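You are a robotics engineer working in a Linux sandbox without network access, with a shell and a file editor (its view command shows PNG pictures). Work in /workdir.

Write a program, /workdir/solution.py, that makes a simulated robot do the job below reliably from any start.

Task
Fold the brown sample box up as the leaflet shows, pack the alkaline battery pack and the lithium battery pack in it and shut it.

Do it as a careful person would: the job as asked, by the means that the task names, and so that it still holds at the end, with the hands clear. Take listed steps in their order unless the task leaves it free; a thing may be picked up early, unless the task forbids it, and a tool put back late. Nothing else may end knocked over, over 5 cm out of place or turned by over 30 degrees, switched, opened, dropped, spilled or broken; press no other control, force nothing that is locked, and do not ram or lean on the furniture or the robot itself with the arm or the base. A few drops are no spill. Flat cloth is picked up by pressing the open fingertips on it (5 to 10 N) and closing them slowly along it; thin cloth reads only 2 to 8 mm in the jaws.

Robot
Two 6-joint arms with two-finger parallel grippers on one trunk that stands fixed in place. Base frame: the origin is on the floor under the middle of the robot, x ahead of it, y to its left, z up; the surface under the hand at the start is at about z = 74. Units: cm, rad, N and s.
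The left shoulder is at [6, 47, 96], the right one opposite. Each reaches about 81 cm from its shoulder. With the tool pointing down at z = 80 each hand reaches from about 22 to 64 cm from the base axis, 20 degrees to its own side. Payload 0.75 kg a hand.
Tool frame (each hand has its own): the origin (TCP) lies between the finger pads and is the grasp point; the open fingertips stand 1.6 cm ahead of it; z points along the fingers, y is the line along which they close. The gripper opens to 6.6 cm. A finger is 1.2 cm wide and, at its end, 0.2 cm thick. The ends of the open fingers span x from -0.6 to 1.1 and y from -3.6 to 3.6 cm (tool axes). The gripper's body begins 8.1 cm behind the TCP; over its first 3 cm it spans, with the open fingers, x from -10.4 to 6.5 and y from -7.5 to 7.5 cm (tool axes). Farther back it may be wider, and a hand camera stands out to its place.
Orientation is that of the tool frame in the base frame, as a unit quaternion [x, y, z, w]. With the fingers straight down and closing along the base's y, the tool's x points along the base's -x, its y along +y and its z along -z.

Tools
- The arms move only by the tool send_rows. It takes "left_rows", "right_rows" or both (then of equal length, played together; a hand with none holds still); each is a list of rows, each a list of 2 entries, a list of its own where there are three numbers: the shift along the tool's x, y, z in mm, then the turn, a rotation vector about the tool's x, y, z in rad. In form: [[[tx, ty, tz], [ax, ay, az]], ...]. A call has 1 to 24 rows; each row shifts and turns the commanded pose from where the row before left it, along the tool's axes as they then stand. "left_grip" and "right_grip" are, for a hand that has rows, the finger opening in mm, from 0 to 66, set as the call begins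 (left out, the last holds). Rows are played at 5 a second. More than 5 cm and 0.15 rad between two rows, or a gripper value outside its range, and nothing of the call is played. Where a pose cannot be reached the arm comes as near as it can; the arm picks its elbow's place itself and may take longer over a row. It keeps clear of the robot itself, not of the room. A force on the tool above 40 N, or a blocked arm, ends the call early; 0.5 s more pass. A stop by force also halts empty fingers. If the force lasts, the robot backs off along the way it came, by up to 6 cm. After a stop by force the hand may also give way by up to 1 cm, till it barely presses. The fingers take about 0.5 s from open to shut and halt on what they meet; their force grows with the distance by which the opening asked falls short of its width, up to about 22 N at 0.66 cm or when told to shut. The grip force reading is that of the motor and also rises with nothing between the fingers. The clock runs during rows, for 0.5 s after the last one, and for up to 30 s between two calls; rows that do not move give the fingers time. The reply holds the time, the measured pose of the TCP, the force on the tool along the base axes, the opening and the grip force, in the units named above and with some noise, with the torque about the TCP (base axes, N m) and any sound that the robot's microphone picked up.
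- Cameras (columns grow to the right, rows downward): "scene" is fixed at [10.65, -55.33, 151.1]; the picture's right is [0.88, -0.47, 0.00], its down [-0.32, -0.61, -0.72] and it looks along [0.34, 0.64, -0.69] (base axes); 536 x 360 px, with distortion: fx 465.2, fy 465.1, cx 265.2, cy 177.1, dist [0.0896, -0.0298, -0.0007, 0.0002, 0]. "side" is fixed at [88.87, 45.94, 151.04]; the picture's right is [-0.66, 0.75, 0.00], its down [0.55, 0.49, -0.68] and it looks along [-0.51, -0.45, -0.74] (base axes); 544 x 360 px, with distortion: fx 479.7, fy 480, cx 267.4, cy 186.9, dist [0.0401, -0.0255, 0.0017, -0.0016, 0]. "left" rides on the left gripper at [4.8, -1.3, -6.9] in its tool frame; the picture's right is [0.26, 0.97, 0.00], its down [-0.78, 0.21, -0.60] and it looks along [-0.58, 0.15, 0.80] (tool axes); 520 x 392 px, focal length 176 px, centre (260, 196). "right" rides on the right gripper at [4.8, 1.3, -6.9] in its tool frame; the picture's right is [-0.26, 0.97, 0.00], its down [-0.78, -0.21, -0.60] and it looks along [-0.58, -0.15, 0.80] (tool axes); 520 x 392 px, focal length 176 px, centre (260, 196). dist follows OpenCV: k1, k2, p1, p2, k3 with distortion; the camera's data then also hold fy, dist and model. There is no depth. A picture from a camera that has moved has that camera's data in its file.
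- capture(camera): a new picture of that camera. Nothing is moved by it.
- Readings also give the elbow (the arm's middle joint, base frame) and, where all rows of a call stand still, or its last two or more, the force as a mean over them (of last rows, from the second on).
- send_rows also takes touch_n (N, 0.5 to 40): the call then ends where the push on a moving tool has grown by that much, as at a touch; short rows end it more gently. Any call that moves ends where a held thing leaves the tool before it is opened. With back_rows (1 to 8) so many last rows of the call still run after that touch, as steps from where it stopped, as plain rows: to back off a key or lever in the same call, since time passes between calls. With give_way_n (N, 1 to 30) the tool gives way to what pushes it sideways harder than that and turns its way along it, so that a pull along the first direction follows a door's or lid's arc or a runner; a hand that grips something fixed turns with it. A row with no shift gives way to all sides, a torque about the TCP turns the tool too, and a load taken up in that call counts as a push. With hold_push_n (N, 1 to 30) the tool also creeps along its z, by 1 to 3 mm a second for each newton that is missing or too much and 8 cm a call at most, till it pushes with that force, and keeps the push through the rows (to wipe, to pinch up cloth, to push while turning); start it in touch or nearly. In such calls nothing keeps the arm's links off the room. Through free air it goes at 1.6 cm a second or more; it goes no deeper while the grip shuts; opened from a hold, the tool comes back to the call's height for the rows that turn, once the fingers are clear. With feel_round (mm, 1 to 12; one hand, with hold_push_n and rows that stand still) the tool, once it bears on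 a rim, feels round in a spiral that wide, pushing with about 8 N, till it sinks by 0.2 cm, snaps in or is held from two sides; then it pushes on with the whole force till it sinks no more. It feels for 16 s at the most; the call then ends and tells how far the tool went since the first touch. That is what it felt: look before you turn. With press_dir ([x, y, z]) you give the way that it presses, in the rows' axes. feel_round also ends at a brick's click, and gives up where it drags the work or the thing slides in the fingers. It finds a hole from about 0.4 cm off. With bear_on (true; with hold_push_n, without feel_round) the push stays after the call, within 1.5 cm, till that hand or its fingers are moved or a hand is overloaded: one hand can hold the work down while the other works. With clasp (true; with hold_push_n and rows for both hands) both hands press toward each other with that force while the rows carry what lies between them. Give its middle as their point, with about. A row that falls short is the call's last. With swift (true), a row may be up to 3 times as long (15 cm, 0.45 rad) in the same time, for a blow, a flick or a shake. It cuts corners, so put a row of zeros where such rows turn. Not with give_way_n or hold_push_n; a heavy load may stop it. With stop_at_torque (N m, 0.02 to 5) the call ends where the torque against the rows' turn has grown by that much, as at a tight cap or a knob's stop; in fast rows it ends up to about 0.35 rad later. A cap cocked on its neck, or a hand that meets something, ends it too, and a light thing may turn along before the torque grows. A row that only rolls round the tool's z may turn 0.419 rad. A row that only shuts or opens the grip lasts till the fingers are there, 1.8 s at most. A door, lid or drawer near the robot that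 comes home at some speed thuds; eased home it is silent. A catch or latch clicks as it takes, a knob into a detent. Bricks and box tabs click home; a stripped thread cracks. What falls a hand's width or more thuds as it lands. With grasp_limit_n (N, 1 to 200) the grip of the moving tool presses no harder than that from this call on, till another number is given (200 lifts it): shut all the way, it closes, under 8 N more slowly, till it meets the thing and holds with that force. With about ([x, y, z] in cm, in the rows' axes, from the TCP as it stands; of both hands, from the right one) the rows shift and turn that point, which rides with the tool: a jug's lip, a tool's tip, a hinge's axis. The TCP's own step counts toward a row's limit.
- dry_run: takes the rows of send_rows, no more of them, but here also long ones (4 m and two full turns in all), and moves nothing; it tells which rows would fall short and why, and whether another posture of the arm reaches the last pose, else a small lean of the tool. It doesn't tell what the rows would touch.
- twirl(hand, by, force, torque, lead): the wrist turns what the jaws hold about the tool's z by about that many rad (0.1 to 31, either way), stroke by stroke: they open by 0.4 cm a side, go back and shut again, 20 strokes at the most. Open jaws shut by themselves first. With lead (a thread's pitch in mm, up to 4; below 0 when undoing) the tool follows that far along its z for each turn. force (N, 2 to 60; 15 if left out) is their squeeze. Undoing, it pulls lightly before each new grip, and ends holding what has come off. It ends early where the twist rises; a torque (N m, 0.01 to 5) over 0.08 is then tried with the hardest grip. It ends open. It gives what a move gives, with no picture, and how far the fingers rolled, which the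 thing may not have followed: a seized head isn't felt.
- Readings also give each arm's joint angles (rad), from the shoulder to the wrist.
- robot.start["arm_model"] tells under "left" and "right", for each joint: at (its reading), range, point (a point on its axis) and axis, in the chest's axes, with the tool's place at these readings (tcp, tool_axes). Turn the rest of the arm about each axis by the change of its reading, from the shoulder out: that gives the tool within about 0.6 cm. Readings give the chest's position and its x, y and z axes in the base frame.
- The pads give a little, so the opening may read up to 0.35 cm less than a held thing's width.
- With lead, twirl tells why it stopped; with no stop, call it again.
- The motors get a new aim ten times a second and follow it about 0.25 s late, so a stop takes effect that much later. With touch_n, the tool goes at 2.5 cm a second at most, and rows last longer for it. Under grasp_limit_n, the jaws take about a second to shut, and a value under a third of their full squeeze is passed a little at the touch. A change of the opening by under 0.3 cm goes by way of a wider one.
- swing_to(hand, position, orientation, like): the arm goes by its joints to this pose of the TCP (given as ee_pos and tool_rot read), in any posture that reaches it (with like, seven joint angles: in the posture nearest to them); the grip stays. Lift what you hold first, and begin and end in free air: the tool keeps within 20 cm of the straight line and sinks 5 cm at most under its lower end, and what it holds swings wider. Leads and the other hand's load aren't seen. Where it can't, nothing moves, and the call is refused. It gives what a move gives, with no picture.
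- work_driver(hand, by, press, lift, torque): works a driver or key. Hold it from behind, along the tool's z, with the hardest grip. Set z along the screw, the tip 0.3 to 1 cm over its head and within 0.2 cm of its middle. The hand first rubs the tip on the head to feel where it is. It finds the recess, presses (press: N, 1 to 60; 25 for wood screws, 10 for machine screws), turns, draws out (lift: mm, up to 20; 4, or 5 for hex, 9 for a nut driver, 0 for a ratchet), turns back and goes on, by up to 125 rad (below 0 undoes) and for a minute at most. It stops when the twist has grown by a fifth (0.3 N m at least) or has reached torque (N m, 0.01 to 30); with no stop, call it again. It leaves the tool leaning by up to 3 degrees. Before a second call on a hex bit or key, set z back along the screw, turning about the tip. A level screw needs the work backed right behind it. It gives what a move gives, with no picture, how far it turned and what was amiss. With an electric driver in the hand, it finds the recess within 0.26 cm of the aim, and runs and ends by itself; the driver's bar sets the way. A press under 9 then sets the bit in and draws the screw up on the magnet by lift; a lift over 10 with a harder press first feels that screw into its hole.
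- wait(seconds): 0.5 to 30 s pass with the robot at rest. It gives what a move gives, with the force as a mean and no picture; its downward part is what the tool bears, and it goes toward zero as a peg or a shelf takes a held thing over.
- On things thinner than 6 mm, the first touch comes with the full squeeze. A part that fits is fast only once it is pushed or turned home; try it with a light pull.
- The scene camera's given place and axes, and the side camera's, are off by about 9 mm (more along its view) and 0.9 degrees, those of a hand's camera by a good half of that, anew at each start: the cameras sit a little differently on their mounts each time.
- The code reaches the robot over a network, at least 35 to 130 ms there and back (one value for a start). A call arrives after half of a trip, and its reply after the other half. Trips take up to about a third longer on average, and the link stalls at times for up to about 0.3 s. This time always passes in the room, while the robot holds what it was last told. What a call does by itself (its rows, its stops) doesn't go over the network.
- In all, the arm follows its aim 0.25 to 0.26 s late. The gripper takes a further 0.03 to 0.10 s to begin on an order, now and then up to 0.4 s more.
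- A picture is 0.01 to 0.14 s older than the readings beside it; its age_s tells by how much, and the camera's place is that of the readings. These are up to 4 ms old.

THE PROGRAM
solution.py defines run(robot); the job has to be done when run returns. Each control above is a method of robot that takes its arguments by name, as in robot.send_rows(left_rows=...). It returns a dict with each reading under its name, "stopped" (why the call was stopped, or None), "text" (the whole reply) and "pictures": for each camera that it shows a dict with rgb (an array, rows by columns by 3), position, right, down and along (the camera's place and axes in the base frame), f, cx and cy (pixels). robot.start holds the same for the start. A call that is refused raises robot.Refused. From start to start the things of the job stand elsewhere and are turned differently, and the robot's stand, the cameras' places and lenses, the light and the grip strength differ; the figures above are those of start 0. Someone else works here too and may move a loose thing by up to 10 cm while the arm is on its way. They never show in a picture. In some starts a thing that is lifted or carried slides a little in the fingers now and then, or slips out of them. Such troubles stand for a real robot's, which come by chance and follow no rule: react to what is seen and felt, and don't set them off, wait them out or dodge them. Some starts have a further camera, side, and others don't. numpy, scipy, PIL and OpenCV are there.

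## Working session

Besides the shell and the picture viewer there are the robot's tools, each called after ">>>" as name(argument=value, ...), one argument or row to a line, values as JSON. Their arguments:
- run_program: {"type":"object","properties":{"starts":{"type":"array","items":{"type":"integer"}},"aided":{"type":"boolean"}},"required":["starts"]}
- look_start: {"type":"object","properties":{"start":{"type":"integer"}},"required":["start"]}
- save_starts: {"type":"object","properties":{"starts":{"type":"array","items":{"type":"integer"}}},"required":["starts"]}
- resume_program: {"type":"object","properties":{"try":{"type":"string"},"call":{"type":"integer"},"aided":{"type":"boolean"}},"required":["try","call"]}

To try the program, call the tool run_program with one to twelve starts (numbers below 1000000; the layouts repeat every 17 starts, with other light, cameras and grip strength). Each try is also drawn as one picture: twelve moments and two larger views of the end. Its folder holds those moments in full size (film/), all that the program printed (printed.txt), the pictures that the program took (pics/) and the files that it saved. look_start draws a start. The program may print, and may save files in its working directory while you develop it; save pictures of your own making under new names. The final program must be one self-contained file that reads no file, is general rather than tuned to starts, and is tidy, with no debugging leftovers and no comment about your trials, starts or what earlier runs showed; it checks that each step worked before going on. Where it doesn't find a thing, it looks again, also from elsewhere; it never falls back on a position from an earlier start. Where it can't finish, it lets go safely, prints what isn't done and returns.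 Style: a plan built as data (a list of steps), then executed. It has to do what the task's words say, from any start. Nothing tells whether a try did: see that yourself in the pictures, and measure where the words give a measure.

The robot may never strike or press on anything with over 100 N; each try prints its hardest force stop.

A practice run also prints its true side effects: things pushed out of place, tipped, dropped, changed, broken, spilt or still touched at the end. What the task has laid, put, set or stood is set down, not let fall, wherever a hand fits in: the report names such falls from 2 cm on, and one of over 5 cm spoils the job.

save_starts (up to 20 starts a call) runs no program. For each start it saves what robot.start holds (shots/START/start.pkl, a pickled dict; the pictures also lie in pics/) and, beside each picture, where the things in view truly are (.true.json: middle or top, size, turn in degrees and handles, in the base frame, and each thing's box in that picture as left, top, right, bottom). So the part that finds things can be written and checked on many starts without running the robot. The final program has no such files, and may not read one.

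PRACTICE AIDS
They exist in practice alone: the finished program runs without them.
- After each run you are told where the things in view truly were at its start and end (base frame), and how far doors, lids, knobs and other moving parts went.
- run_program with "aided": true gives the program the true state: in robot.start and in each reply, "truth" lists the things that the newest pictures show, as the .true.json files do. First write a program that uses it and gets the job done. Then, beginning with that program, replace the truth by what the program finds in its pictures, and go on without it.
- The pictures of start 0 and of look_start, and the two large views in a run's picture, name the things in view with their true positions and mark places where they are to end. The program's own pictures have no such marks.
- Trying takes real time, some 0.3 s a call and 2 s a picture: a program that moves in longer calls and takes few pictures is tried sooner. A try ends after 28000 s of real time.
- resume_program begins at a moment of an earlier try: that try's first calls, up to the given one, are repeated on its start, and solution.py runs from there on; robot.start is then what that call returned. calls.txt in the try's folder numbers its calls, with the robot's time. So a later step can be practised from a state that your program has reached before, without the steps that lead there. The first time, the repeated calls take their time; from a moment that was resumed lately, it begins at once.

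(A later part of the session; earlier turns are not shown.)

```bash
cd /workdir/dev; cat i_packs.py j_plan.py; cat xlib.py rec.py build.sh st.sh
```

```text
# ---------------------------------------------------------------- the packs

ALKALINE, LITHIUM = "red", "blue"
SLOT = {ALKALINE: NEAR, LITHIUM: FAR}
GRIP_HEIGHT, LIFT = 0.7, 2.6


class Packing(Folding):
    """The packs lie on the left, so the left hand moves them."""

    def lookout(self, hand, x, y):
        """Bring a hand high over the table, with its camera looking down."""
        stance = Stance(-np.sign(y) * EY, 25)
        self.follow(hand, *self.rise(hand, 14), Aim(stance.tool_at(np.array([x, y, TABLE_Z + 20])), 4.0, by_joints=True), width=6.6)

    def search_pack(self, colour):
        """Look for a pack with all cameras, from one place after another."""
        for x, y in ((40, 22), (40, 5), (50, 25), (33, 36)):
            self.lookout("left", x, y)
            place = find_pack(self.world, self.all_views(), colour)
            if place is not None:
                self.world.packs[colour] = place
                return
        raise Failed(f"the {colour} pack is not to be seen")

    def see_pack(self, colour):
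        """Measure a pack from the hand above it. Tells whether it was seen."""
        view = self.rig.view("left")
        for guess in (lambda: self.world.packs[colour], lambda: find_pack(self.world, [view], colour)):
            place = guess()
            for spreads in ([1.5, 1.5, 0.5, 0.04, 0.1, 0.25], [0.4, 0.4, 0.3, 0.04, 0.1, 0.08]):
                place = None if place is None else fit_pack(self.world, view, colour, place, spreads)
            if place is not None:
                self.world.packs[colour] = place
                return True
        return False

    def grip_on(self, pack, side, lean):
        """The tool pose that grips a pack across its middle, with the camera toward one of its ends."""
        stance = Stance(side * pack[:3, 0] * [1, 1, 0], lean)
        return stance.tool_at(pack[:3, 3] + (GRIP_HEIGHT - PACK[2] / 2) * EZ)

    def choose_grip(self, pack, goal):
        """The least leaning grip that reaches both places, as (side, lean, the goal turned to suit), or None."""
        arm, ways = self.rig.arms["left"], []
        for lean in (0, 15, -15):
            for side in (1, -1):
                for end in (goal, goal @ pose(rot=turn(np.pi * EZ))):
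                    tools = [self.grip_on(place, side, lean) for place in (pack, end)]
                    if all(arm.at_ease(tool) for tool in tools):
                        rolls = [arm.posture(tool)[0][5] for tool in tools]
                        ways.append((abs(rolls[1] - rolls[0]) + 0.2 * max(np.abs(rolls)), side, lean, end))
            if ways and min(way[0] for way in ways) < 2.8:
                return min(ways, key=lambda way: way[0])[1:]
        return None

    def draw_nearer(self, colour):
        """Drag a pack that is out of reach toward the shoulder with a fingertip."""
        top = self.world.packs[colour][:3, 3] + PACK[2] / 2 * EZ
        shift = 8 * unit((np.array([30, 17, 0]) - top) * [1, 1, 0])
        self.follow("left", *self.rise("left", 9), self.touch("left", top + 7 * EZ, 4.0, by_joints=True), width=0)
        if self.see_pack(colour):
            top = self.world.packs[colour][:3, 3] + PACK[2] / 2 * EZ
            self.follow("left", self.touch("left", top + EZ, 2.0), self.touch("left", top, 0.5, -8 * EZ),
                        self.touch("left", top + shift, 1.5, 0.5 * shift - 8 * EZ))
        self.search_pack(colour)

    def take(self, colour, goal):
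        """Come down on a pack by stages, looking at each, and grip it. Gives the goal as it suits the grip."""
        height = None
        for _ in range(10):
            pack = self.world.packs[colour]
            if height is None:
                if (way := self.choose_grip(pack, goal)) is None:
                    self.draw_nearer(colour)
                    continue
                (side, lean, end), height = way, 7.0
                self.follow("left", *self.rise("left", 9), Aim(self.grip_on(pack, side, lean) @ pose(-9 * EZ), 4.0, by_joints=True))
            self.follow("left", Aim(self.grip_on(pack, side, lean) @ pose(-height * EZ), 2.0), width=6.6, free=True)
            if not self.see_pack(colour):
                self.search_pack(colour)
            miss = gap(pack, self.world.packs[colour])
            if np.linalg.norm(miss[:2]) > 2.5 or abs(miss[5]) > 0.35 or self.rig.tool("left")[2, 3] > TABLE_Z + 18:
                height = None
            elif height > 3 or np.linalg.norm(miss[:2]) > 0.8:
                height = 2.8
            else:
                grip = Aim(self.grip_on(self.world.packs[colour], side, lean), 1.0)
                self.follow("left", grip)
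                self.follow("left", *[grip] * 4, width=0)
                if not self.has_pack():
                    raise Failed(f"the fingers have missed the {colour} pack")
                return end
        raise Failed(f"the {colour} pack cannot be gripped")

    def has_pack(self):
        return abs(self.rig.widths["left"] - PACK[1]) < 0.6

    def lift(self, colour):
        """Raise the gripped pack off the table. The fingers have drawn it into their middle."""
        tool, pack = self.rig.tool("left"), self.world.packs[colour]
        x = unit(np.cross(tool[:3, 1], EZ))
        x *= np.sign(x @ pack[:3, 0])
        centre = pack[:3, 3] - tool[:3, 1] * (tool[:3, 1] @ (pack[:3, 3] - tool[:3, 3]))
        pack = pose(centre, np.column_stack([x, np.cross(EZ, x), EZ]))
        self.rig.carrying, self.held = True, inverse(tool) @ pack
        self.carry(colour, pose(LIFT * EZ) @ pack)

    def carry(self, colour, *places):
        """Take the pack through these places, and see how it then sits in the fingers."""
        self.follow("left", *[Aim(place @ inverse(self.held), 2.5, 3.5 * EZ) for place in places])
        if not self.has_pack():
            raise Failed(f"the {colour} pack has slipped out")
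        tool = self.rig.tool("left")
        seen = fit_pack(self.world, self.rig.view("left"), colour, tool @ self.held, [0.8, 0.1, 0.3, 0.02, 0.1, 0.02])
        self.held = self.held if seen is None else inverse(tool) @ seen
        self.world.packs[colour] = tool @ self.held

    def set_down(self, level):
        """Lower the pack by steps till it bears, which should be at about this level, and let go of it."""
        start = self.rig.tool("left")
        height = apply(start @ self.held, PACK_CORNERS)[:, 2].min() - TABLE_Z - level
        for rest in [*np.arange(height - 1.2, 1.0, -1.2), *np.arange(min(0.5, height), -2, -0.35)]:
            aim = Aim(pose((rest - height) * EZ) @ start, 0.6, 1.5 * EZ)
            self.follow("left", aim)
            if self.rig.tool("left")[2, 3] - aim.tool[2, 3] > 0.28:
                break
        self.rig.carrying, tool = False, self.rig.tool("left")
        self.follow("left", *[Aim(tool)] * 3, Aim(tool @ pose(-2 * EZ), 0.7), Aim(tool @ pose(-4.5 * EZ), 1.5), width=5.6)
        self.follow("left", Aim(tool @ pose(-7.5 * EZ)), width=6.6)
        return tool @ self.held

    def put(self, colour, level):
        self.world.packs[colour] = self.set_down(level)
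        if not self.see_pack(colour):
            self.search_pack(colour)

    def parking_line(self):
        """From here on to the left the table is not needed for the box."""
        return apply(self.bench(BENCH), EDGE_POINTS)[:, 1].max() + 12

    def parked(self, colour):
        x, y, _ = self.world.packs[colour][:3, 3]
        return abs(x - 33.5) < 4 and y > self.parking_line() - 2 and abs(self.world.packs[colour][1, 0]) < 0.35

    def park(self):
        """Move the nearest pack that is in the way to a free place beside the bench."""
        packs = self.world.packs
        colour, other = sorted(packs, key=lambda colour: (self.parked(colour), packs[colour][0, 3]))
        goals = [pose((33.5, self.parking_line() + y, TABLE_Z + PACK[2] / 2)) for y in (0, 4, 8, 12)]
        goals = goals if self.parked(other) else goals[2:] + goals[1::-1]
        rim = apply(packs[other], np.linspace(PACK_CORNERS[:4], np.roll(PACK_CORNERS[:4], 1, 0), 5)).reshape(-1, 3)
        goal = max(goals, key=lambda goal: min((np.abs(rim - goal[:3, 3]) - PACK / 2)[:, :2].max(1).min(), 2.3))
        goal = self.take(colour, goal)
        self.lift(colour)
        self.carry(colour, pose(LIFT * EZ) @ goal)
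        self.put(colour, 0)

    def both_parked(self):
        return all(self.parked(colour) for colour in SLOT)

    def packed(self, colour):
        corners = apply(inverse(self.world.box()) @ self.world.packs[colour], PACK_CORNERS)
        across = corners @ (SLOT[colour] * self.near)
        return (-0.3 < across.min() and across.max() < 6.8 and -5.9 < corners[:, 1].min() and corners[:, 1].max() < 6.6
                and corners[:, 2].max() < CARD + PACK[2] + 0.9)

    def pack_in(self, colour):
        """Carry a pack into its half of the box, no higher than the card under its way needs."""
        slot, coming = 3.15 * SLOT[colour] * self.near + 0.3 * EY, -self.inward["left"]

        def over(distance, height):
            return self.world.box() @ pose(slot + distance * coming + (height + PACK[2] / 2) * EZ, turn(yaw * EZ))

        def clear(distance):
            poses = panel_poses(self.world.angles())
            card = np.vstack([apply(poses[name], EDGE_POINTS[EDGE_PANEL == i]) for i, name in enumerate(NAMES)])
            under = (np.abs(card - slot - distance * coming)[:, :2] < [3.5, 8.5]).all(1)
            return over(distance, card[under, 2].max(initial=LIFT) + 0.9)

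        self.stand_aside("right", 30 if self.stern == "right" else -16, 20)
        yaw = np.pi / 2
        goal = self.take(colour, over(0, CARD))
        yaw = rotvec_of((inverse(self.world.box()) @ goal)[:3, :3])[2]
        self.lift(colour)
        start = min((apply(inverse(self.world.box()), self.world.packs[colour][:3, 3]) - slot) @ coming,
                    15 if self.bow == "left" else 34)
        rise = clear(start)[2, 3] - self.world.packs[colour][2, 3]
        self.carry(colour, pose(rise * EZ) @ self.world.packs[colour], clear(start))
        self.look("left")
        self.carry(colour, *[clear(distance) for distance in np.linspace(start, 0, int(abs(start) / 2.5) + 2)])
        self.look("left")
        self.carry(colour, clear(0))
        self.put(colour, CARD)
        self.filled = True
        self.look("left")


# ---------------------------------------------------------------- the job

class Job(Packing):

    def survey(self):
        """Learn how the hand cameras sit, and find the box and the packs; from other places too if need be."""
        rig, world, calibrated = self.rig, self.world, set()
        views = [View(camera, rig.robot.start["pictures"][camera], rig.joints, rig.widths) for camera in (*world.fixed, *HANDS)]
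        for hand in HANDS:
            rig.swing(hand, rig.tool(hand))
        for x, y in ((40, 22), (34, 14), (46, 30), (None, None)):
            calibrated |= {view.camera for view in views[-2:] if view.camera not in calibrated and calibrate_mount(world, view)}
            if (len(calibrated) == 2 or x is None) and find_box(world, views, np.radians(np.arange(0, 360, 4.0))):
                break
            if x is None:
                raise Failed("the box is not to be seen")
            self.lookout("left", x, y)
            self.lookout("right", x, -y)
            views = self.all_views()
        self.share_out()
        self.measure_room()
        for colour in SLOT:
            place = find_pack(world, views, colour)
            if place is None:
                self.search_pack(colour)
            else:
                world.packs[colour] = place

    def make_way(self):
        """Take the right hand out of the left one's way."""
        self.lookout("right", 38, -28)

    def release(self):
        """Set down what the left hand carries, and take both hands off the box."""
        if self.rig.carrying and self.has_pack():
            self.set_down(0)
        self.rig.carrying = False
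        self.let_go()

    def recover(self):
        """After a move that went wrong: let go, and see where everything is now."""
        self.release()
        yaws = self.world.part("box")[5] + np.radians(np.arange(-60, 61, 4.0))
        for x, y in ((40, 16), (34, 24), (46, 12)):
            self.lookout("left", x, y)
            self.lookout("right", x, -y)
            views = self.all_views()
            if self.take_in(views[::-1], doubt=4.0) or find_box(self.world, views, yaws):
                break
        else:
            raise Failed("the box is not to be seen")
        for colour in SLOT:
            place = find_pack(self.world, views, colour)
            if place is not None and np.linalg.norm(gap(place, self.world.packs[colour])[:2]) > 2:
                self.world.packs[colour] = place


class Step:
    """One line of the plan: what to do, as (method, *arguments), and the check that tells that it is done.

    After an attempt that did not do it, the plan is taken up again so many steps back."""

    def __init__(self, words, action, check, attempts=4, back=0):
        self.words, self.action, self.check, self.attempts, self.back = words, action, check, attempts, back


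def make_plan():
    def side(s):
        return "near" if s == NEAR else "far"

    plan = [Step("move the packs out of the way", (Job.park,), (Job.both_parked,), 7),
            Step("draw the blank within reach", (Job.bring,), (Job.lies_at_bench,), 5)]
    plan += [Step(f"lift the {side(s)} side off the table", (Job.loosen, s), (Job.stands, 12, ("side", s)), 5) for s in (NEAR, FAR)]
    plan += [Step(f"fold the {side(s)} side up", (Job.stand_up, s), (Job.stands, 79, ("side", s))) for s in (FAR, NEAR)]
    plan += [Step(f"turn the {side(s)} {'front' if e == FRONT else 'back'} ear in", (Job.turn_ear, s, e),
                  (Job.stands, 75, ("ear", s, e))) for s, e in ((NEAR, FRONT), (NEAR, BACK), (FAR, BACK), (FAR, FRONT))]
    plan += [Step(f"set the {side(s)} side upright", (Job.square_side, s), (Job.stands, 82, ("side", s))) for s in (NEAR, FAR)]
    plan += [Step("fold the front wall up", (Job.raise_front,), (Job.front_raised,), 6),
             Step("crease the front wall's top", (Job.crimp_top,), (Job.stands, 45, "top")),
             Step("fold the front wall up again", (Job.set_front,), (Job.stands, 40, "front")),
             Step("roll the inner wall over the ears till its tabs click", (Job.lock_front,), (Job.front_locked,), 4, back=5),
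             Step("fold the back wall up with the lid", (Job.raise_back,), (Job.stands, 30, "back", "lid"), 8)]
    plan += [Step(f"fold the {side(s)} wing in", (Job.twist_wing, s), (Job.stands, 82, ("wing", s))) for s in (NEAR, FAR)]
    plan += [Step("fold the flap", (Job.crimp_flap,), (Job.stands, 55, "flap")),
             Step("pack the alkaline battery pack", (Job.pack_in, ALKALINE), (Job.packed, ALKALINE), 6),
             Step("pack the lithium battery pack", (Job.pack_in, LITHIUM), (Job.packed, LITHIUM), 6),
             Step("shut the lid and tuck its flap in", (Job.shut,), (Job.is_shut,), 4, back=5)]
    return plan


def execute(job, plan, todo):
    """Work through the plan; todo always lists the steps that are still to be done."""
    attempts, index = [0] * len(plan), 0
    while index < len(plan):
        step, todo[:] = plan[index], [step.words for step in plan[index:]]
        job.attempt = attempts[index]
        if step.check[0](job, *step.check[1:]):
            index += 1
            continue
        if attempts[index] == step.attempts:
            raise Failed(f"{step.attempts} attempts were in vain")
        attempts[index] += 1
        try:
            step.action[0](job, *step.action[1:])
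        except Failed as trouble:
            print(f"{step.words}: {trouble}")
            job.recover()
        if not step.check[0](job, *step.check[1:]):
            index -= step.back
    todo.clear()


def run(robot):
    job, plan = Job(Rig(robot)), make_plan()
    todo = [step.words for step in plan]
    try:
        job.survey()
        job.make_way()
        execute(job, plan, todo)
        print("The box is folded, packed and shut.")
    except Failed as trouble:
        print(f"Stopped: {trouble}. Not done: {'; '.join(todo)}.")
        try:
            job.release()
        except Failed as trouble:
            print(f"The hands could not be taken clear: {trouble}.")
def mkstance(d):
    a = Stance(EX); a.__dict__.update(d); return a
_view = Rig.view
def _numbered(s, camera):
    v = _view(s, camera); v.call = len(s.robot.log) - 1; return v
Rig.view = _numbered
_Job = Job
class Job(_Job):
    """logging job; with truth and SHADOW, large errors of sight are logged and put right"""
    def restore(s, st):
        rig, r = s.rig, s.rig.robot
        rig.world.x, rig.world.cov, rig.world.packs = st['x'], st['cov'], st['packs']; r.base = st['call']; r.truth = dict(st['truth'], **r.truth)
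        for h in HANDS: rig.arms[h].__dict__.update(st[h])
        s.share_out(); s.room = st['room']; s.holding = {h: (mkstance(a), p) for h, (a, p) in st['holding'].items()}
    def mark(s, index):
        r = s.rig.robot; st = dict(r.start); st['pictures'] = {c: {k: v for k, v in p.items() if k != 'rgb'} for c, p in st['pictures'].items()}
        d = {'start': st, 'x': s.world.x.copy(), 'cov': s.world.cov.copy(), 'packs': dict(s.world.packs), 'call': r.base + len(r.log) - 1, 'truth': dict(r.truth), 'holding': {h: (dict(a.__dict__), p) for h, (a, p) in s.holding.items()}, 'room': s.room, 'done': index}
        for h in HANDS: d[h] = {k: np.copy(v) for k, v in s.rig.arms[h].__dict__.items() if isinstance(v, np.ndarray)}
        r.notes['mark', str(d['call'])] = d
    def take_in(s, views, outcomes=({},), doubt=1.0):
        r, w = s.rig.robot, s.world; prior = (w.x.copy(), w.cov.copy(), dict(w.packs))
        ok = _Job.take_in(s, views, outcomes, doubt)
        r.notes['see', len(r.log) - 1] = dict(prior=prior, views=[(v.call, v.camera) for v in views], outcomes=outcomes, doubt=doubt, x=w.x.copy(), ok=ok, truth=r.hinges(), box=r.truth.get(''), step=s.words)
        A, T = w.angles(), r.hinges(); b = w.part('box')
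        if T:
            t = true_box(r.truth); bad = {h: A[h] - T[h] for h in T if abs(A[h] - T[h]) > 4}
            say('   %s%s %.1f %.1f %.1f' % ('check' if len(outcomes) > 1 else 'look', '' if ok else ' UNSEEN', b[0] - t[0], b[1] - t[1], (np.degrees(b[5] - t[2]) + 180) % 360 - 180), 'err[%s]' % brief(bad), r.state())
            if SHADOW:
                for h, e in bad.items():
                    if abs(e) > 12 and r.when.get(h, -9) >= views[-1].call - 1: say('   BAD', short(h)); w.expect(h, T[h], 3)
        else: say('   %s%s %.1f %.1f %.1f #%d t%.0f |' % ('check' if len(outcomes) > 1 else 'look', '' if ok else ' UNSEEN', b[0], b[1], np.degrees(b[5]), r.base + len(r.log) - 1, r.clock), brief(A))
        return ok
    def tell_pack(s, what, colour):
        r = s.rig.robot; p = s.world.packs[colour]; t = r.truth.get({'red': 'alkaline', 'blue': 'lithium'}[colour] + ' battery pack'); yaw = np.degrees(np.arctan2(p[1, 0], p[0, 0]))
        r.notes['pack', len(r.log) - 1] = dict(x=s.world.x.copy(), colour=colour, place=p, what=what)
        say('   %s %s %.1f %.1f %.1f %.0f tilt %.0f w %.2f' % (what, colour, *p[:3, 3], yaw, np.degrees(np.arccos(min(p[2, 2], 1))), s.rig.widths['left']), t and (t['centre'], t['yaw'], t['tilt']), '#%d' % (r.base + len(r.log) - 1))
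    def see_pack(s, colour):
        ok = _Job.see_pack(s, colour); s.tell_pack('see' if ok else 'UNSEEN', colour); return ok
    def carry(s, colour, *p):
        _Job.carry(s, colour, *p); s.tell_pack('carry', colour)
    def follow(s, hand, *aims, **kw):
        _Job.follow(s, hand, *aims, **kw)
        if not kw.get('free') and not aims[-1].by_joints and any(a.press.any() for a in aims): s.tell(hand, aims)
    def braced(s, hand, *aims):
        _Job.braced(s, hand, *aims); s.tell(hand, aims)
    def tell(s, hand, aims):
        B = s.world.box(); tip = lambda t: apply(inverse(B) @ t, [PAD_X, 0, TIP_Z]); a = aims[-1]
        say(' ', hand[0], '%.1f %.1f %.1f e %.1f %.1f %.1f F %.0f %.0f %.0f' % (*tip(a.tool), *(tip(s.rig.tool(hand)) - tip(a.tool)), *(B[:3, :3].T @ s.rig.reply[hand + '_ft_force'])), s.rig.robot.state())
    words = 'survey'
def run(robot):
    robot = Rec(robot); first = 0
    try:
        if RESUME:
            st = pickle.loads(base64.b64decode(RESUME)); robot.start = dict(st['start'], **{k: v for k, v in robot.start.items() if k != 'pictures'})
            job = Job(Rig(robot)); job.restore(st); first = st['done']
        else:
            job = Job(Rig(robot)); job.survey(); say('room', job.room, job.world.part('box'), robot.state()); job.make_way()
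        plan = make_plan()
        for i, step in enumerate(plan):
            def action(job, f=step.action, i=i, step=step):
                job.mark(i); job.words = step.words; say('STEP', i, step.words, 'attempt', job.attempt, robot.state()); f[0](job, *f[1:]); robot.save()
            def check(job, f=step.check, i=i):
                global_first[0] = global_first[0] if i < global_first[0] else 0
                return i < global_first[0] or i >= STOP or f[0](job, *f[1:])
            step.action, step.check = (action,), (check,)
        global_first = [first]; todo = []
        try: execute(job, plan, todo); print('DONE', robot.state())
        except Failed as e: print('STOPPED', e, todo[:1]); job.release()
        job.mark(STOP); job.all_views()
    except Exception: say(traceback.format_exc()); builtins.print(traceback.format_exc()[-120:])
    finally: robot.save()


import pickle, traceback, builtins, base64, copy
RESUME = None; SHADOW = True
np.set_printoptions(precision=2, suppress=True, linewidth=200)
LOGF = open('log.txt', 'w')
def say(*a):
    builtins.print(*a, file=LOGF, flush=True)
def print(*a):
    say('PRINT', *a); builtins.print(*[str(x)[:150] for x in a])
class Rec:
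    """development wrapper: logs every call"""
    def __init__(s, robot):
        s._r = robot; s.start = robot.start; s.Refused = robot.Refused; s.log = [('start', {}, s._slim(robot.start))]; s.notes = {}; s.truth = {}; s.clock = 0; s.base = 0; s._t(robot.start)
    def _t(s, r):
        s.clock = r.get('clock', s.clock)
        s.fresh = {t['name'].replace('brown sample box', '').strip(): t for t in r.get('truth', [])}
        for n, t in s.fresh.items():
            o = s.truth.get(n)
            if o and 'yaw' in t and 'centre' in t and t['centre'][2] < 75.3 and np.hypot(*np.subtract(t['centre'], o['centre'])[:2]) > 3.6: say('  JUMP', n[:8], o['centre'], t['centre'], '#%d' % (len(s.log) - 1 + s.base))
        s.truth.update(s.fresh); s.when = getattr(s, 'when', None) if 'when' in s.__dict__ else {}
        s.when.update({TRUE_NAME[n]: len(s.log) - 1 for n in s.fresh if n in TRUE_NAME})
    def _slim(s, r):
        o = {k: v for k, v in r.items() if k not in ('pictures',)}
        o['pictures'] = {c: dict(p) for c, p in r.get('pictures', {}).items()}
        for p in o['pictures'].values():
            p['rgb'] = cv2.imencode('.png', p['rgb'])[1]
        return o
    def __getattr__(s, n):
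        def f(**kw):
            r = getattr(s._r, n)(**kw); s.log.append((n, kw, s._slim(r))); s._t(r); s.heard(r); return r
        return f
    def heard(s, r):
        for l in r.get('text', '').split('\n'):
            if l.strip() and not re.match(r'(left|right)(_| joint| elbow)|clock|chest|truth|pict|taken|stops so', l) and 'camera' not in l: say('  !!', len(s.log) - 1 + s.base, l[:110])
    def save(s):
        pickle.dump({'log': s.log, 'notes': s.notes}, open('log.pkl', 'wb'))
    def hinges(s):
        return {TRUE_NAME[n]: t['now'] for n, t in s.truth.items() if n in TRUE_NAME and 'now' in t}
    def state(s):
        x = s.truth.get('')
        return '#%d t%.0f %s | %s' % (s.base + len(s.log) - 1, s.clock, x and '%.1f %.1f %.0f%s' % (*x['centre'][:2], x['yaw'], ' tilt%s' % x['tilt'] if x['tilt'] else ''), brief(s.hinges()))
def short(h): return {'front': 'F', 'top': 'T', 'inner': 'I', 'back': 'B', 'lid': 'L', 'flap': 'P'}[h] if isinstance(h, str) else h[0][0] + ''.join('+' if k > 0 else '-' for k in h[1:])
def brief(A): return ' '.join('%s:%.0f' % (short(h), A[h]) for h in HINGES if abs(A.get(h, 0)) > 2.5)
TRUE_NAME = {'front wall': 'front', 'wall top': 'top', 'inner wall': 'inner', 'back wall': 'back', 'lid': 'lid', 'lid flap': 'flap'}
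for _n, _s in (('right', 1), ('left', -1)):
    TRUE_NAME.update({_n + ' side': ('side', _s), _n + ' lid wing': ('wing', _s), _n + ' front ear': ('ear', _s, -1), _n + ' back ear': ('ear', _s, 1)})
def true_box(T):
    t = T['']; yaw = np.radians(t['yaw']); c = np.array(t['centre'][:2])
    return c[0], c[1], yaw
#!/bin/bash
# usage: [R="run mark"] build.sh files...
cd /workdir/dev; cat [a-z]_*.py rec.py "$@" > ../solution.py
if [ -n "$R" ]; then python3 mkmark.py $R >> ../solution.py; fi
echo "STOP = ${STOP:-99}" >> ../solution.py
python3 -m py_compile ../solution.py; date
#!/bin/bash
# st.sh RUN_START step [maxlines]: the log of one step
awk -v s=$2 '/^STEP/{on=($2==s)} on' /workdir/runs/$1*/log.txt | grep -v 'stops so far\|joints allow' | sed -E 's/ e[+-][+-]:-?[0-9]+//g; s/ t[0-9]+ / /' | cut -c1-${W:-130} | head -${3:-40}
```

```bash
cd /workdir/dev; cat c_world.py; cat m2.py mock.py fr.py
```

```text
# ---------------------------------------------------------------- what the robot knows

def hand_camera_mount(hand):
    s = 1 if hand == "right" else -1
    right, along = unit([-0.2567 * s, 0.9665, 0]), unit([-0.5772, -0.1534 * s, 0.8021])
    down = unit(np.cross(along, right))
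    return pose([4.75, 1.3 * s, -6.93], np.column_stack([np.cross(down, along), down, along]))


class View:
    """One picture, with its lens and the arm's readings when it was taken."""

    def __init__(self, camera, picture, joints, widths):
        self.camera, self.lens, self.joints, self.widths = camera, picture, joints, widths
        self.rgb = picture["rgb"].astype(np.float32)
        self.size = np.array(self.rgb.shape[1::-1])
        self.grey = gaussian_filter(self.rgb.mean(2), 0.7)
        self.warmth = gaussian_filter(self.rgb[..., 0] - self.rgb[..., 2], 0.7)
        tint = -np.diff(np.log(gaussian_filter(self.rgb, (0.7, 0.7, 0)) + 6))
        plain = (np.abs(tint - [0, 0.08]) < [0.1, 0.14]).all(2) & (self.grey > 55)
        self.tint = tint - (np.median(tint[plain], 0) if plain.sum() > 2000 else [0, 0.08])

    def coloured(self, colour):
        """The pixels of a colour, told by red over green and green over blue against the grey table."""
        a, b = self.tint[..., 0], self.tint[..., 1]
        if colour == "brown":
            return (a + b > 0.27) & (a > 0.1) & (a < 0.55) & (b > 0.1) & (b < 0.65)
        return a - 1.5 * np.maximum(b, 0) > 0.2 if colour == "red" else (b < -0.17) & (a < 0.03)

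    def pixels(self, points):
        """Pixels of points that are given in the camera's frame."""
        lens = self.lens
        depth = np.maximum(points[..., 2], 0.3)
        x, y = points[..., 0] / depth, points[..., 1] / depth
        if "dist" in lens:
            k1, k2, p1, p2, k3 = lens["dist"]
            r = np.minimum(x * x + y * y, 1.5)
            g = 1 + r * (k1 + r * (k2 + r * k3))
            x, y = x * g + 2 * p1 * x * y + p2 * (r + 2 * x * x), y * g + p1 * (r + 2 * y * y) + 2 * p2 * x * y
        return np.stack([lens["cx"] + lens["f"] * x, lens["cy"] + lens.get("fy", lens["f"]) * y], -1)

    def rays(self, pixels):
        centre, focal = [self.lens["cx"], self.lens["cy"]], self.lens["f"]
        rays = np.c_[(pixels - centre) / focal, np.ones(len(pixels))]
        rays[:, :2] += (pixels - self.pixels(rays)) / focal
        return rays

    def inside(self, pixels, margin=3):
        return ((pixels > margin) & (pixels < self.size - 1 - margin)).all(-1)


def sample(image, pixels):
    return map_coordinates(image, [pixels[..., 1], pixels[..., 0]], order=1, mode="nearest")


class World:
    """A Kalman filter over the arms' and cameras' errors, the box's pose and its hinges; and the packs' poses."""

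    def __init__(self, start):
        self.chains = {hand: Chain(start, hand) for hand in HANDS}
        self.fixed = {name: pose(p["position"], Rotation.from_matrix(
            np.column_stack([p["right"], p["down"], p["along"]])).as_matrix())
            for name, p in start["pictures"].items() if name not in HANDS}
        spreads = {"box": [5, 5, 0.15, 0.001, 0.001, 0.3], "hinges": [0.2] * len(HINGES),
                   "jitter": [0.05] * 3 + [0.002] * 3}
        for hand in HANDS:
            spreads[hand, "offsets"] = [0.025, 0.02, 0.02, 0.05, 0.04, 0.05]
            spreads[hand, "sag"] = [1e-4, 0.015, 0.015, 0.02, 0.02, 1e-4]
            spreads[hand] = [0.4, 0.4, 0.6] + [0.007] * 3
        for name in self.fixed:
            spreads[name] = [0.7, 0.7, 1.2] + [0.012] * 3
        ends = np.cumsum([len(s) for s in spreads.values()])
        self.index = {key: np.arange(end - len(s), end) for (key, s), end in zip(spreads.items(), ends)}
        self.spreads, self.packs = spreads, {}
        self.x = np.zeros(ends[-1])
        self.cov = np.diag(np.concatenate(list(spreads.values())) ** 2)

    def reset(self, index, values, spreads):
        self.x[index] = values
        self.cov[index, :] = self.cov[:, index] = 0
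        self.cov[index, index] = np.square(spreads)

    def place_box(self, x, y, yaw, shift=3.0, twist=0.15):
        self.reset(self.index["box"][[0, 1, 5]], [x, y, yaw], [shift, shift, twist])

    def box_may_have_moved(self, shift, twist):
        index = self.index["box"][[0, 1, 5]]
        self.cov[index, index] += np.square([shift, shift, twist])

    def hinges_may_have_turned(self, spread):
        index = self.index["hinges"]
        self.cov[index, index] += spread ** 2

    def expect(self, name, angle, spread):
        self.reset(self.index["hinges"][[HINGES.index(name)]], [angle], [spread])

    def part(self, key, x=None):
        return (self.x if x is None else x)[self.index[key]]

    def angles(self, x=None):
        return dict(zip(HINGES, self.part("hinges", x)))

    def box(self, x=None):
        b = self.part("box", x)
        return pose(b[:3] + TABLE_Z * EZ, turn([b[3], b[4], 0]) @ turn(b[5] * EZ))

    def joint_errors(self, hand, q, x=None):
        return self.part((hand, "offsets"), x) + self.part((hand, "sag"), x) * self.chains[hand].weight_levers(q)

    def tool(self, hand, q, x=None):
        """Where the tool truly is at these readings."""
        return self.chains[hand].forward(q + self.joint_errors(hand, q, x))

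    def readings_for(self, hand, target, q):
        """The readings, near q, at which the tool truly is at target, and the miss."""
        errors = self.joint_errors(hand, q)
        true, miss = self.chains[hand].solve(target, q + errors)
        return true - self.joint_errors(hand, true - errors), miss

    def mount(self, hand, x=None):
        return hand_camera_mount(hand) @ nudge(self.part(hand, x))

    def camera(self, view, x=None):
        name = view.camera
        if name in HANDS:
            t = self.tool(name, view.joints[name], x) @ self.mount(name, x)
        else:
            t = self.fixed[name] @ nudge(self.part(name, x))
        return t @ nudge(self.part("jitter", x))

    def step(self, x, jac, residuals, weights):
        """One Gauss-Newton step from x, with the filter's state as the prior."""
        info = jac.T @ (jac * weights[:, None])
        cov = np.linalg.solve(np.eye(len(x)) + self.cov @ info, self.cov)
        return self.x + cov @ (info @ (x - self.x) - jac.T @ (weights * residuals)), (cov + cov.T) / 2


def finger_edges(width):
    """Points on the fingers' outline as the hand camera sees it, their tangents, and a point within."""
    points, tangents, within = [], [], []
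    for s in (1, -1):
        near = np.array([TIP_X + TIP_HALF, s * (width / 2 - 0.04), TIP_Z])
        far = near - 2 * TIP_HALF * EX
        up_near, up_far = np.array([0.189, s * 0.477, -1]), np.array([-0.332, s * 0.084, -1])
        for a, b in ((0.8 * near + 0.2 * far, 0.2 * near + 0.8 * far), (near + 0.3 * up_near, near + 2.2 * up_near),
                     (far + 0.3 * up_far, far + 2.8 * up_far)):
            points += list(np.linspace(a, b, 10))
            tangents += [b - a] * 10
            within += [(near + far + up_near + up_far) / 2] * 10
    return np.array(points), np.array(tangents), np.array(within)


def edge_normals(view, to_camera, points, tangents, outward):
    """Pixels of edge points, and the edges' normals in the picture."""
    pixels = view.pixels(apply(to_camera, points))
    along = view.pixels(apply(to_camera, points + 0.02 * tangents)) - pixels
    normals = along[:, ::-1] * [1, -1] / (np.linalg.norm(along, axis=1)[:, None] + 1e-9)
    out = view.pixels(apply(to_camera, points + 0.02 * outward)) - pixels
    return pixels, normals * np.where((out * normals).sum(1) < 0, -1, 1)[:, None]


def calibrate_mount(world, view):
    """Find how a hand camera sits on its gripper from the open fingers in its picture."""
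    hand = view.camera
    points, tangents, within = finger_edges(view.widths[hand])
    light = gaussian_filter(view.rgb.max(2), 0.6)
    shade = np.log(light + 25)
    to_camera = inverse(hand_camera_mount(hand))
    _, normals = edge_normals(view, to_camera, points, tangents, points - within)
    sideways = np.arange(-1.6, 1.6, 0.08)
    shifts = np.stack(np.meshgrid(sideways, sideways, np.arange(-2, 2.1, 0.25)), -1).reshape(-1, 3)
    pixels = view.pixels(apply(to_camera, points) - shifts[:, None])
    contrast = sample(shade, pixels + 2.5 * normals) - sample(shade, pixels - 2.5 * normals)
    x = world.x.copy()
    x[world.index[hand][:3]] = shifts[np.minimum(contrast, 0.5).mean(1).argmax()]
    for reach in (6, 4, 3, 2, 2):
        pixels, normals = edge_normals(view, inverse(world.mount(hand, x)), points, tangents, points - within)
        offsets = np.arange(-reach, reach + 0.01, 0.1)
        line = pixels[:, None] + normals[:, None] * offsets[:, None]
        rise = sample(light, line + normals[:, None]) - sample(light, line - normals[:, None])
        miss = -offsets[rise.argmax(1)]
        jac = np.zeros((len(points), len(x)))
        for i in world.index[hand]:
            moved = view.pixels(apply(inverse(world.mount(hand, x + 1e-4 * (np.arange(len(x)) == i))), points))
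            jac[:, i] = ((moved - pixels) * normals).sum(1) / 1e-4
        found = rise.max(1) > 10
        x, cov = world.step(x, jac, miss, found / (1 + (3 * miss / reach) ** 2) / 0.7 ** 2)
    if np.mean(found & (np.abs(miss) < 0.8)) < 0.7:
        return False
    world.x, world.cov = x, cov
    return True


from mock import *
import devlib
class MJ(Job):
    def look(s,hand): s.rig.robot.t+=.3
    def check(s,hand,y,expected,height=10.):
        s.stand_aside(hand,y,height)
        for h,a in expected.items(): s.world.expect(h,a,1)
    def see_pack(s,c): return True
    def has_pack(s): return True
    def search_pack(s,c): s.lookout('left',40,22)
    def draw_nearer(s,c):
        Job.draw_nearer(s,c); p=s.world.packs[c]; s.world.packs[c]=pose(8*unit((np.array([30,17,0])-p[:3,3])*[1,1,0]))@p
    def choose_grip(s,p,g):
        r=Job.choose_grip(s,p,g); print('   grip',r and r[:2],end=''); return r
    def set_down(s,level):
        st=s.rig.tool('left'); h=(st@s.held)[2,3]-74.95-level; T=pose(-h*EZ)@st; s.follow('left',Aim(T),width=5.6); s.follow('left',Aim(T@pose(-7.5*EZ))); s.rig.carrying=False; return T@s.held
    def recover(s): raise Failed('recover')
devlib.fit_pack=lambda *a: None
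Rig.view=lambda s,c: None
for n in map(int,sys.argv[1].split(',')):
    m=Mock(n); rig=Rig(m); T=truth(n); t=T['brown sample box']; rig.world.place_box(*t['centre'][:2],np.radians(t['yaw'])); j=MJ(rig); j.share_out()
    for c,k in (('red','alkaline'),('blue','lithium')): t=T[k+' battery pack']; rig.world.packs[c]=pose(t['centre'],turn(np.radians(t['yaw'])*EZ))
    m.job=j; j.measure_room(); j.make_way(); plan=make_plan()[:int(sys.argv[2]) if len(sys.argv)>2 else 99]
    for st in plan:
        def action(job,f=st.action): getattr(job,f[0].__name__)(*f[1:]); report(m,f'{n} '+f[0].__name__+str(f[1:]))
        st.action=(action,)
    try: execute(j,plan,[])
    except Failed as e: print('FAILED',e)
from clear import *
import json
def truth(s):
    T={}
    for f in glob.glob(f'/workdir/shots/{s}/pics/*.true.json'):
        T.update({t['name']:t for t in json.load(open(f))['things']})
    return T
class Mock:
    class Refused(Exception): pass
    def __init__(s, n):
        s.start = pickle.load(open(f'/workdir/shots/{n}/start.pkl','rb')); s.ch = {h: Chain(s.start,h) for h in HANDS}
        s.q = {h: np.array(s.start[h+'_joint angles'])[JOINTS] for h in HANDS}; s.cmd = {h: s.ch[h].forward(s.q[h]) for h in HANDS}
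        s.w = {h: 6.6 for h in HANDS}; s.t = 0; s.job = None; s.worst = {}; s.calls = 0; s.frames=[]
    def reply(s):
        s.calls += 1
        r = {'stopped': None, 'clock': s.t, 'text': ''}
        for h in HANDS:
            T = s.ch[h].forward(s.q[h]); r.update({h+'_joint angles': np.insert(s.q[h],2,0), h+'_gripper_width': s.w[h], h+'_ee_pos': T[:3,3], h+'_tool_rot': Rotation.from_matrix(T[:3,:3]).as_quat(), h+'_ft_force': [0,0,0], h+'_grasp_force': 0})
        return r
    def note(s, k, v, info):
        if k not in s.worst or v < s.worst[k][0]: s.worst[k] = (round(float(v),1), str(info), s.calls)
    def check(s):
        if s.job is None: return
        w = s.job.world; B = inverse(w.box()); S = {}
        for h in HANDS:
            T, P, _ = s.ch[h].links(s.q[h]); S[h] = spheres(h, B@T, s.w[h], apply(B,P))
            s.note(h[0]+'reach', 60.6-np.linalg.norm(P[4]-P[1]), ''); s.note(h[0]+'lim', np.degrees(np.minimum(s.q[h]-s.ch[h].low, s.ch[h].high-s.q[h]).min()), np.degrees(s.q[h]).round())
            s.note(h[0]+'wrist', np.degrees(abs(s.q[h][4])), '')
        for h in HANDS:
            P = apply(w.box(), S[h][0]); s.note(h[0]+'plate', (np.hypot(np.maximum(P[:,0]-17.6,0), np.maximum(P[:,2]-83.5,0))-S[h][1]).min(), '')
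        s.note('hands', *between(S['left'], S['right'])); C = cloud(w.angles())
        for h in HANDS: s.note(h[0]+'box', *to_box(S[h], C, ('tip','f1','f2')))
    def send_rows(s, left_rows=None, right_rows=None, left_grip=None, right_grip=None, **o):
        for h, g in (('left', left_grip), ('right', right_grip)):
            if g is not None: assert 0 <= g <= 66, g; s.w[h] = g/10
        n = len(left_rows or right_rows); assert n <= 24
        for i in range(n):
            for h, rows in (('left', left_rows), ('right', right_rows)):
                if rows:
                    a, b = map(np.array, rows[i]); assert np.linalg.norm(a) <= 50 and np.linalg.norm(b) <= .15
                    s.cmd[h] = s.cmd[h]@pose(a/10, turn(b)); s.q[h], m = s.ch[h].solve(s.cmd[h], s.q[h])
            s.t += .2
            if i % 2 or i == n-1: s.check()
        s.t += .6; return s.reply()
    def swing_to(s, hand, position, orientation, like):
        s.cmd[hand] = pose(position, Rotation.from_quat(orientation).as_matrix()); s.q[hand] = s.ch[hand].solve(s.cmd[hand], np.array(like)[JOINTS])[0]; s.t += 2; return s.reply()
    def wait(s, seconds): s.t += seconds; return s.reply()
Arm.lead = lambda self, q, way, press: 0*q
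import devlib; devlib.say = lambda *a: None
say = lambda *a: None
def report(m, name):
    print(name, 't=%.0f'%m.t, ' '.join('%s:%s%s'%(k,v[0],'('+v[1]+'#%d)'%v[2] if v[1] and v[0]<lim else '') for k,v in m.worst.items() for lim in [{'reach':3,'lim':12,'wrist':15,'box':1.5,'ands':2.5,'plate':2}[k[1:]]] if v[0]<lim or k=='hands')); m.worst = {}
# fr.py RUN from to : forces, joints per call
from devlib import *
d=pickle.load(open(glob.glob(f'/workdir/runs/{sys.argv[1]}*/log.pkl')[0],'rb')); L=d['log']
for i in range(int(sys.argv[2]),int(sys.argv[3])+1):
    n,kw,r=L[i]
    if n=='capture': continue
    print(i,n[:4],len(kw.get('left_rows',kw.get('right_rows',[]))),*[f"{h[0]} {np.array(r[h+'_ee_pos']).round(1)} F{np.array(r[h+'_ft_force']).round(0)} q{np.degrees(np.array(r[h+'_joint angles'])[JOINTS]).round().astype(int)}" for h in HANDS if h+'_rows' in kw])
```

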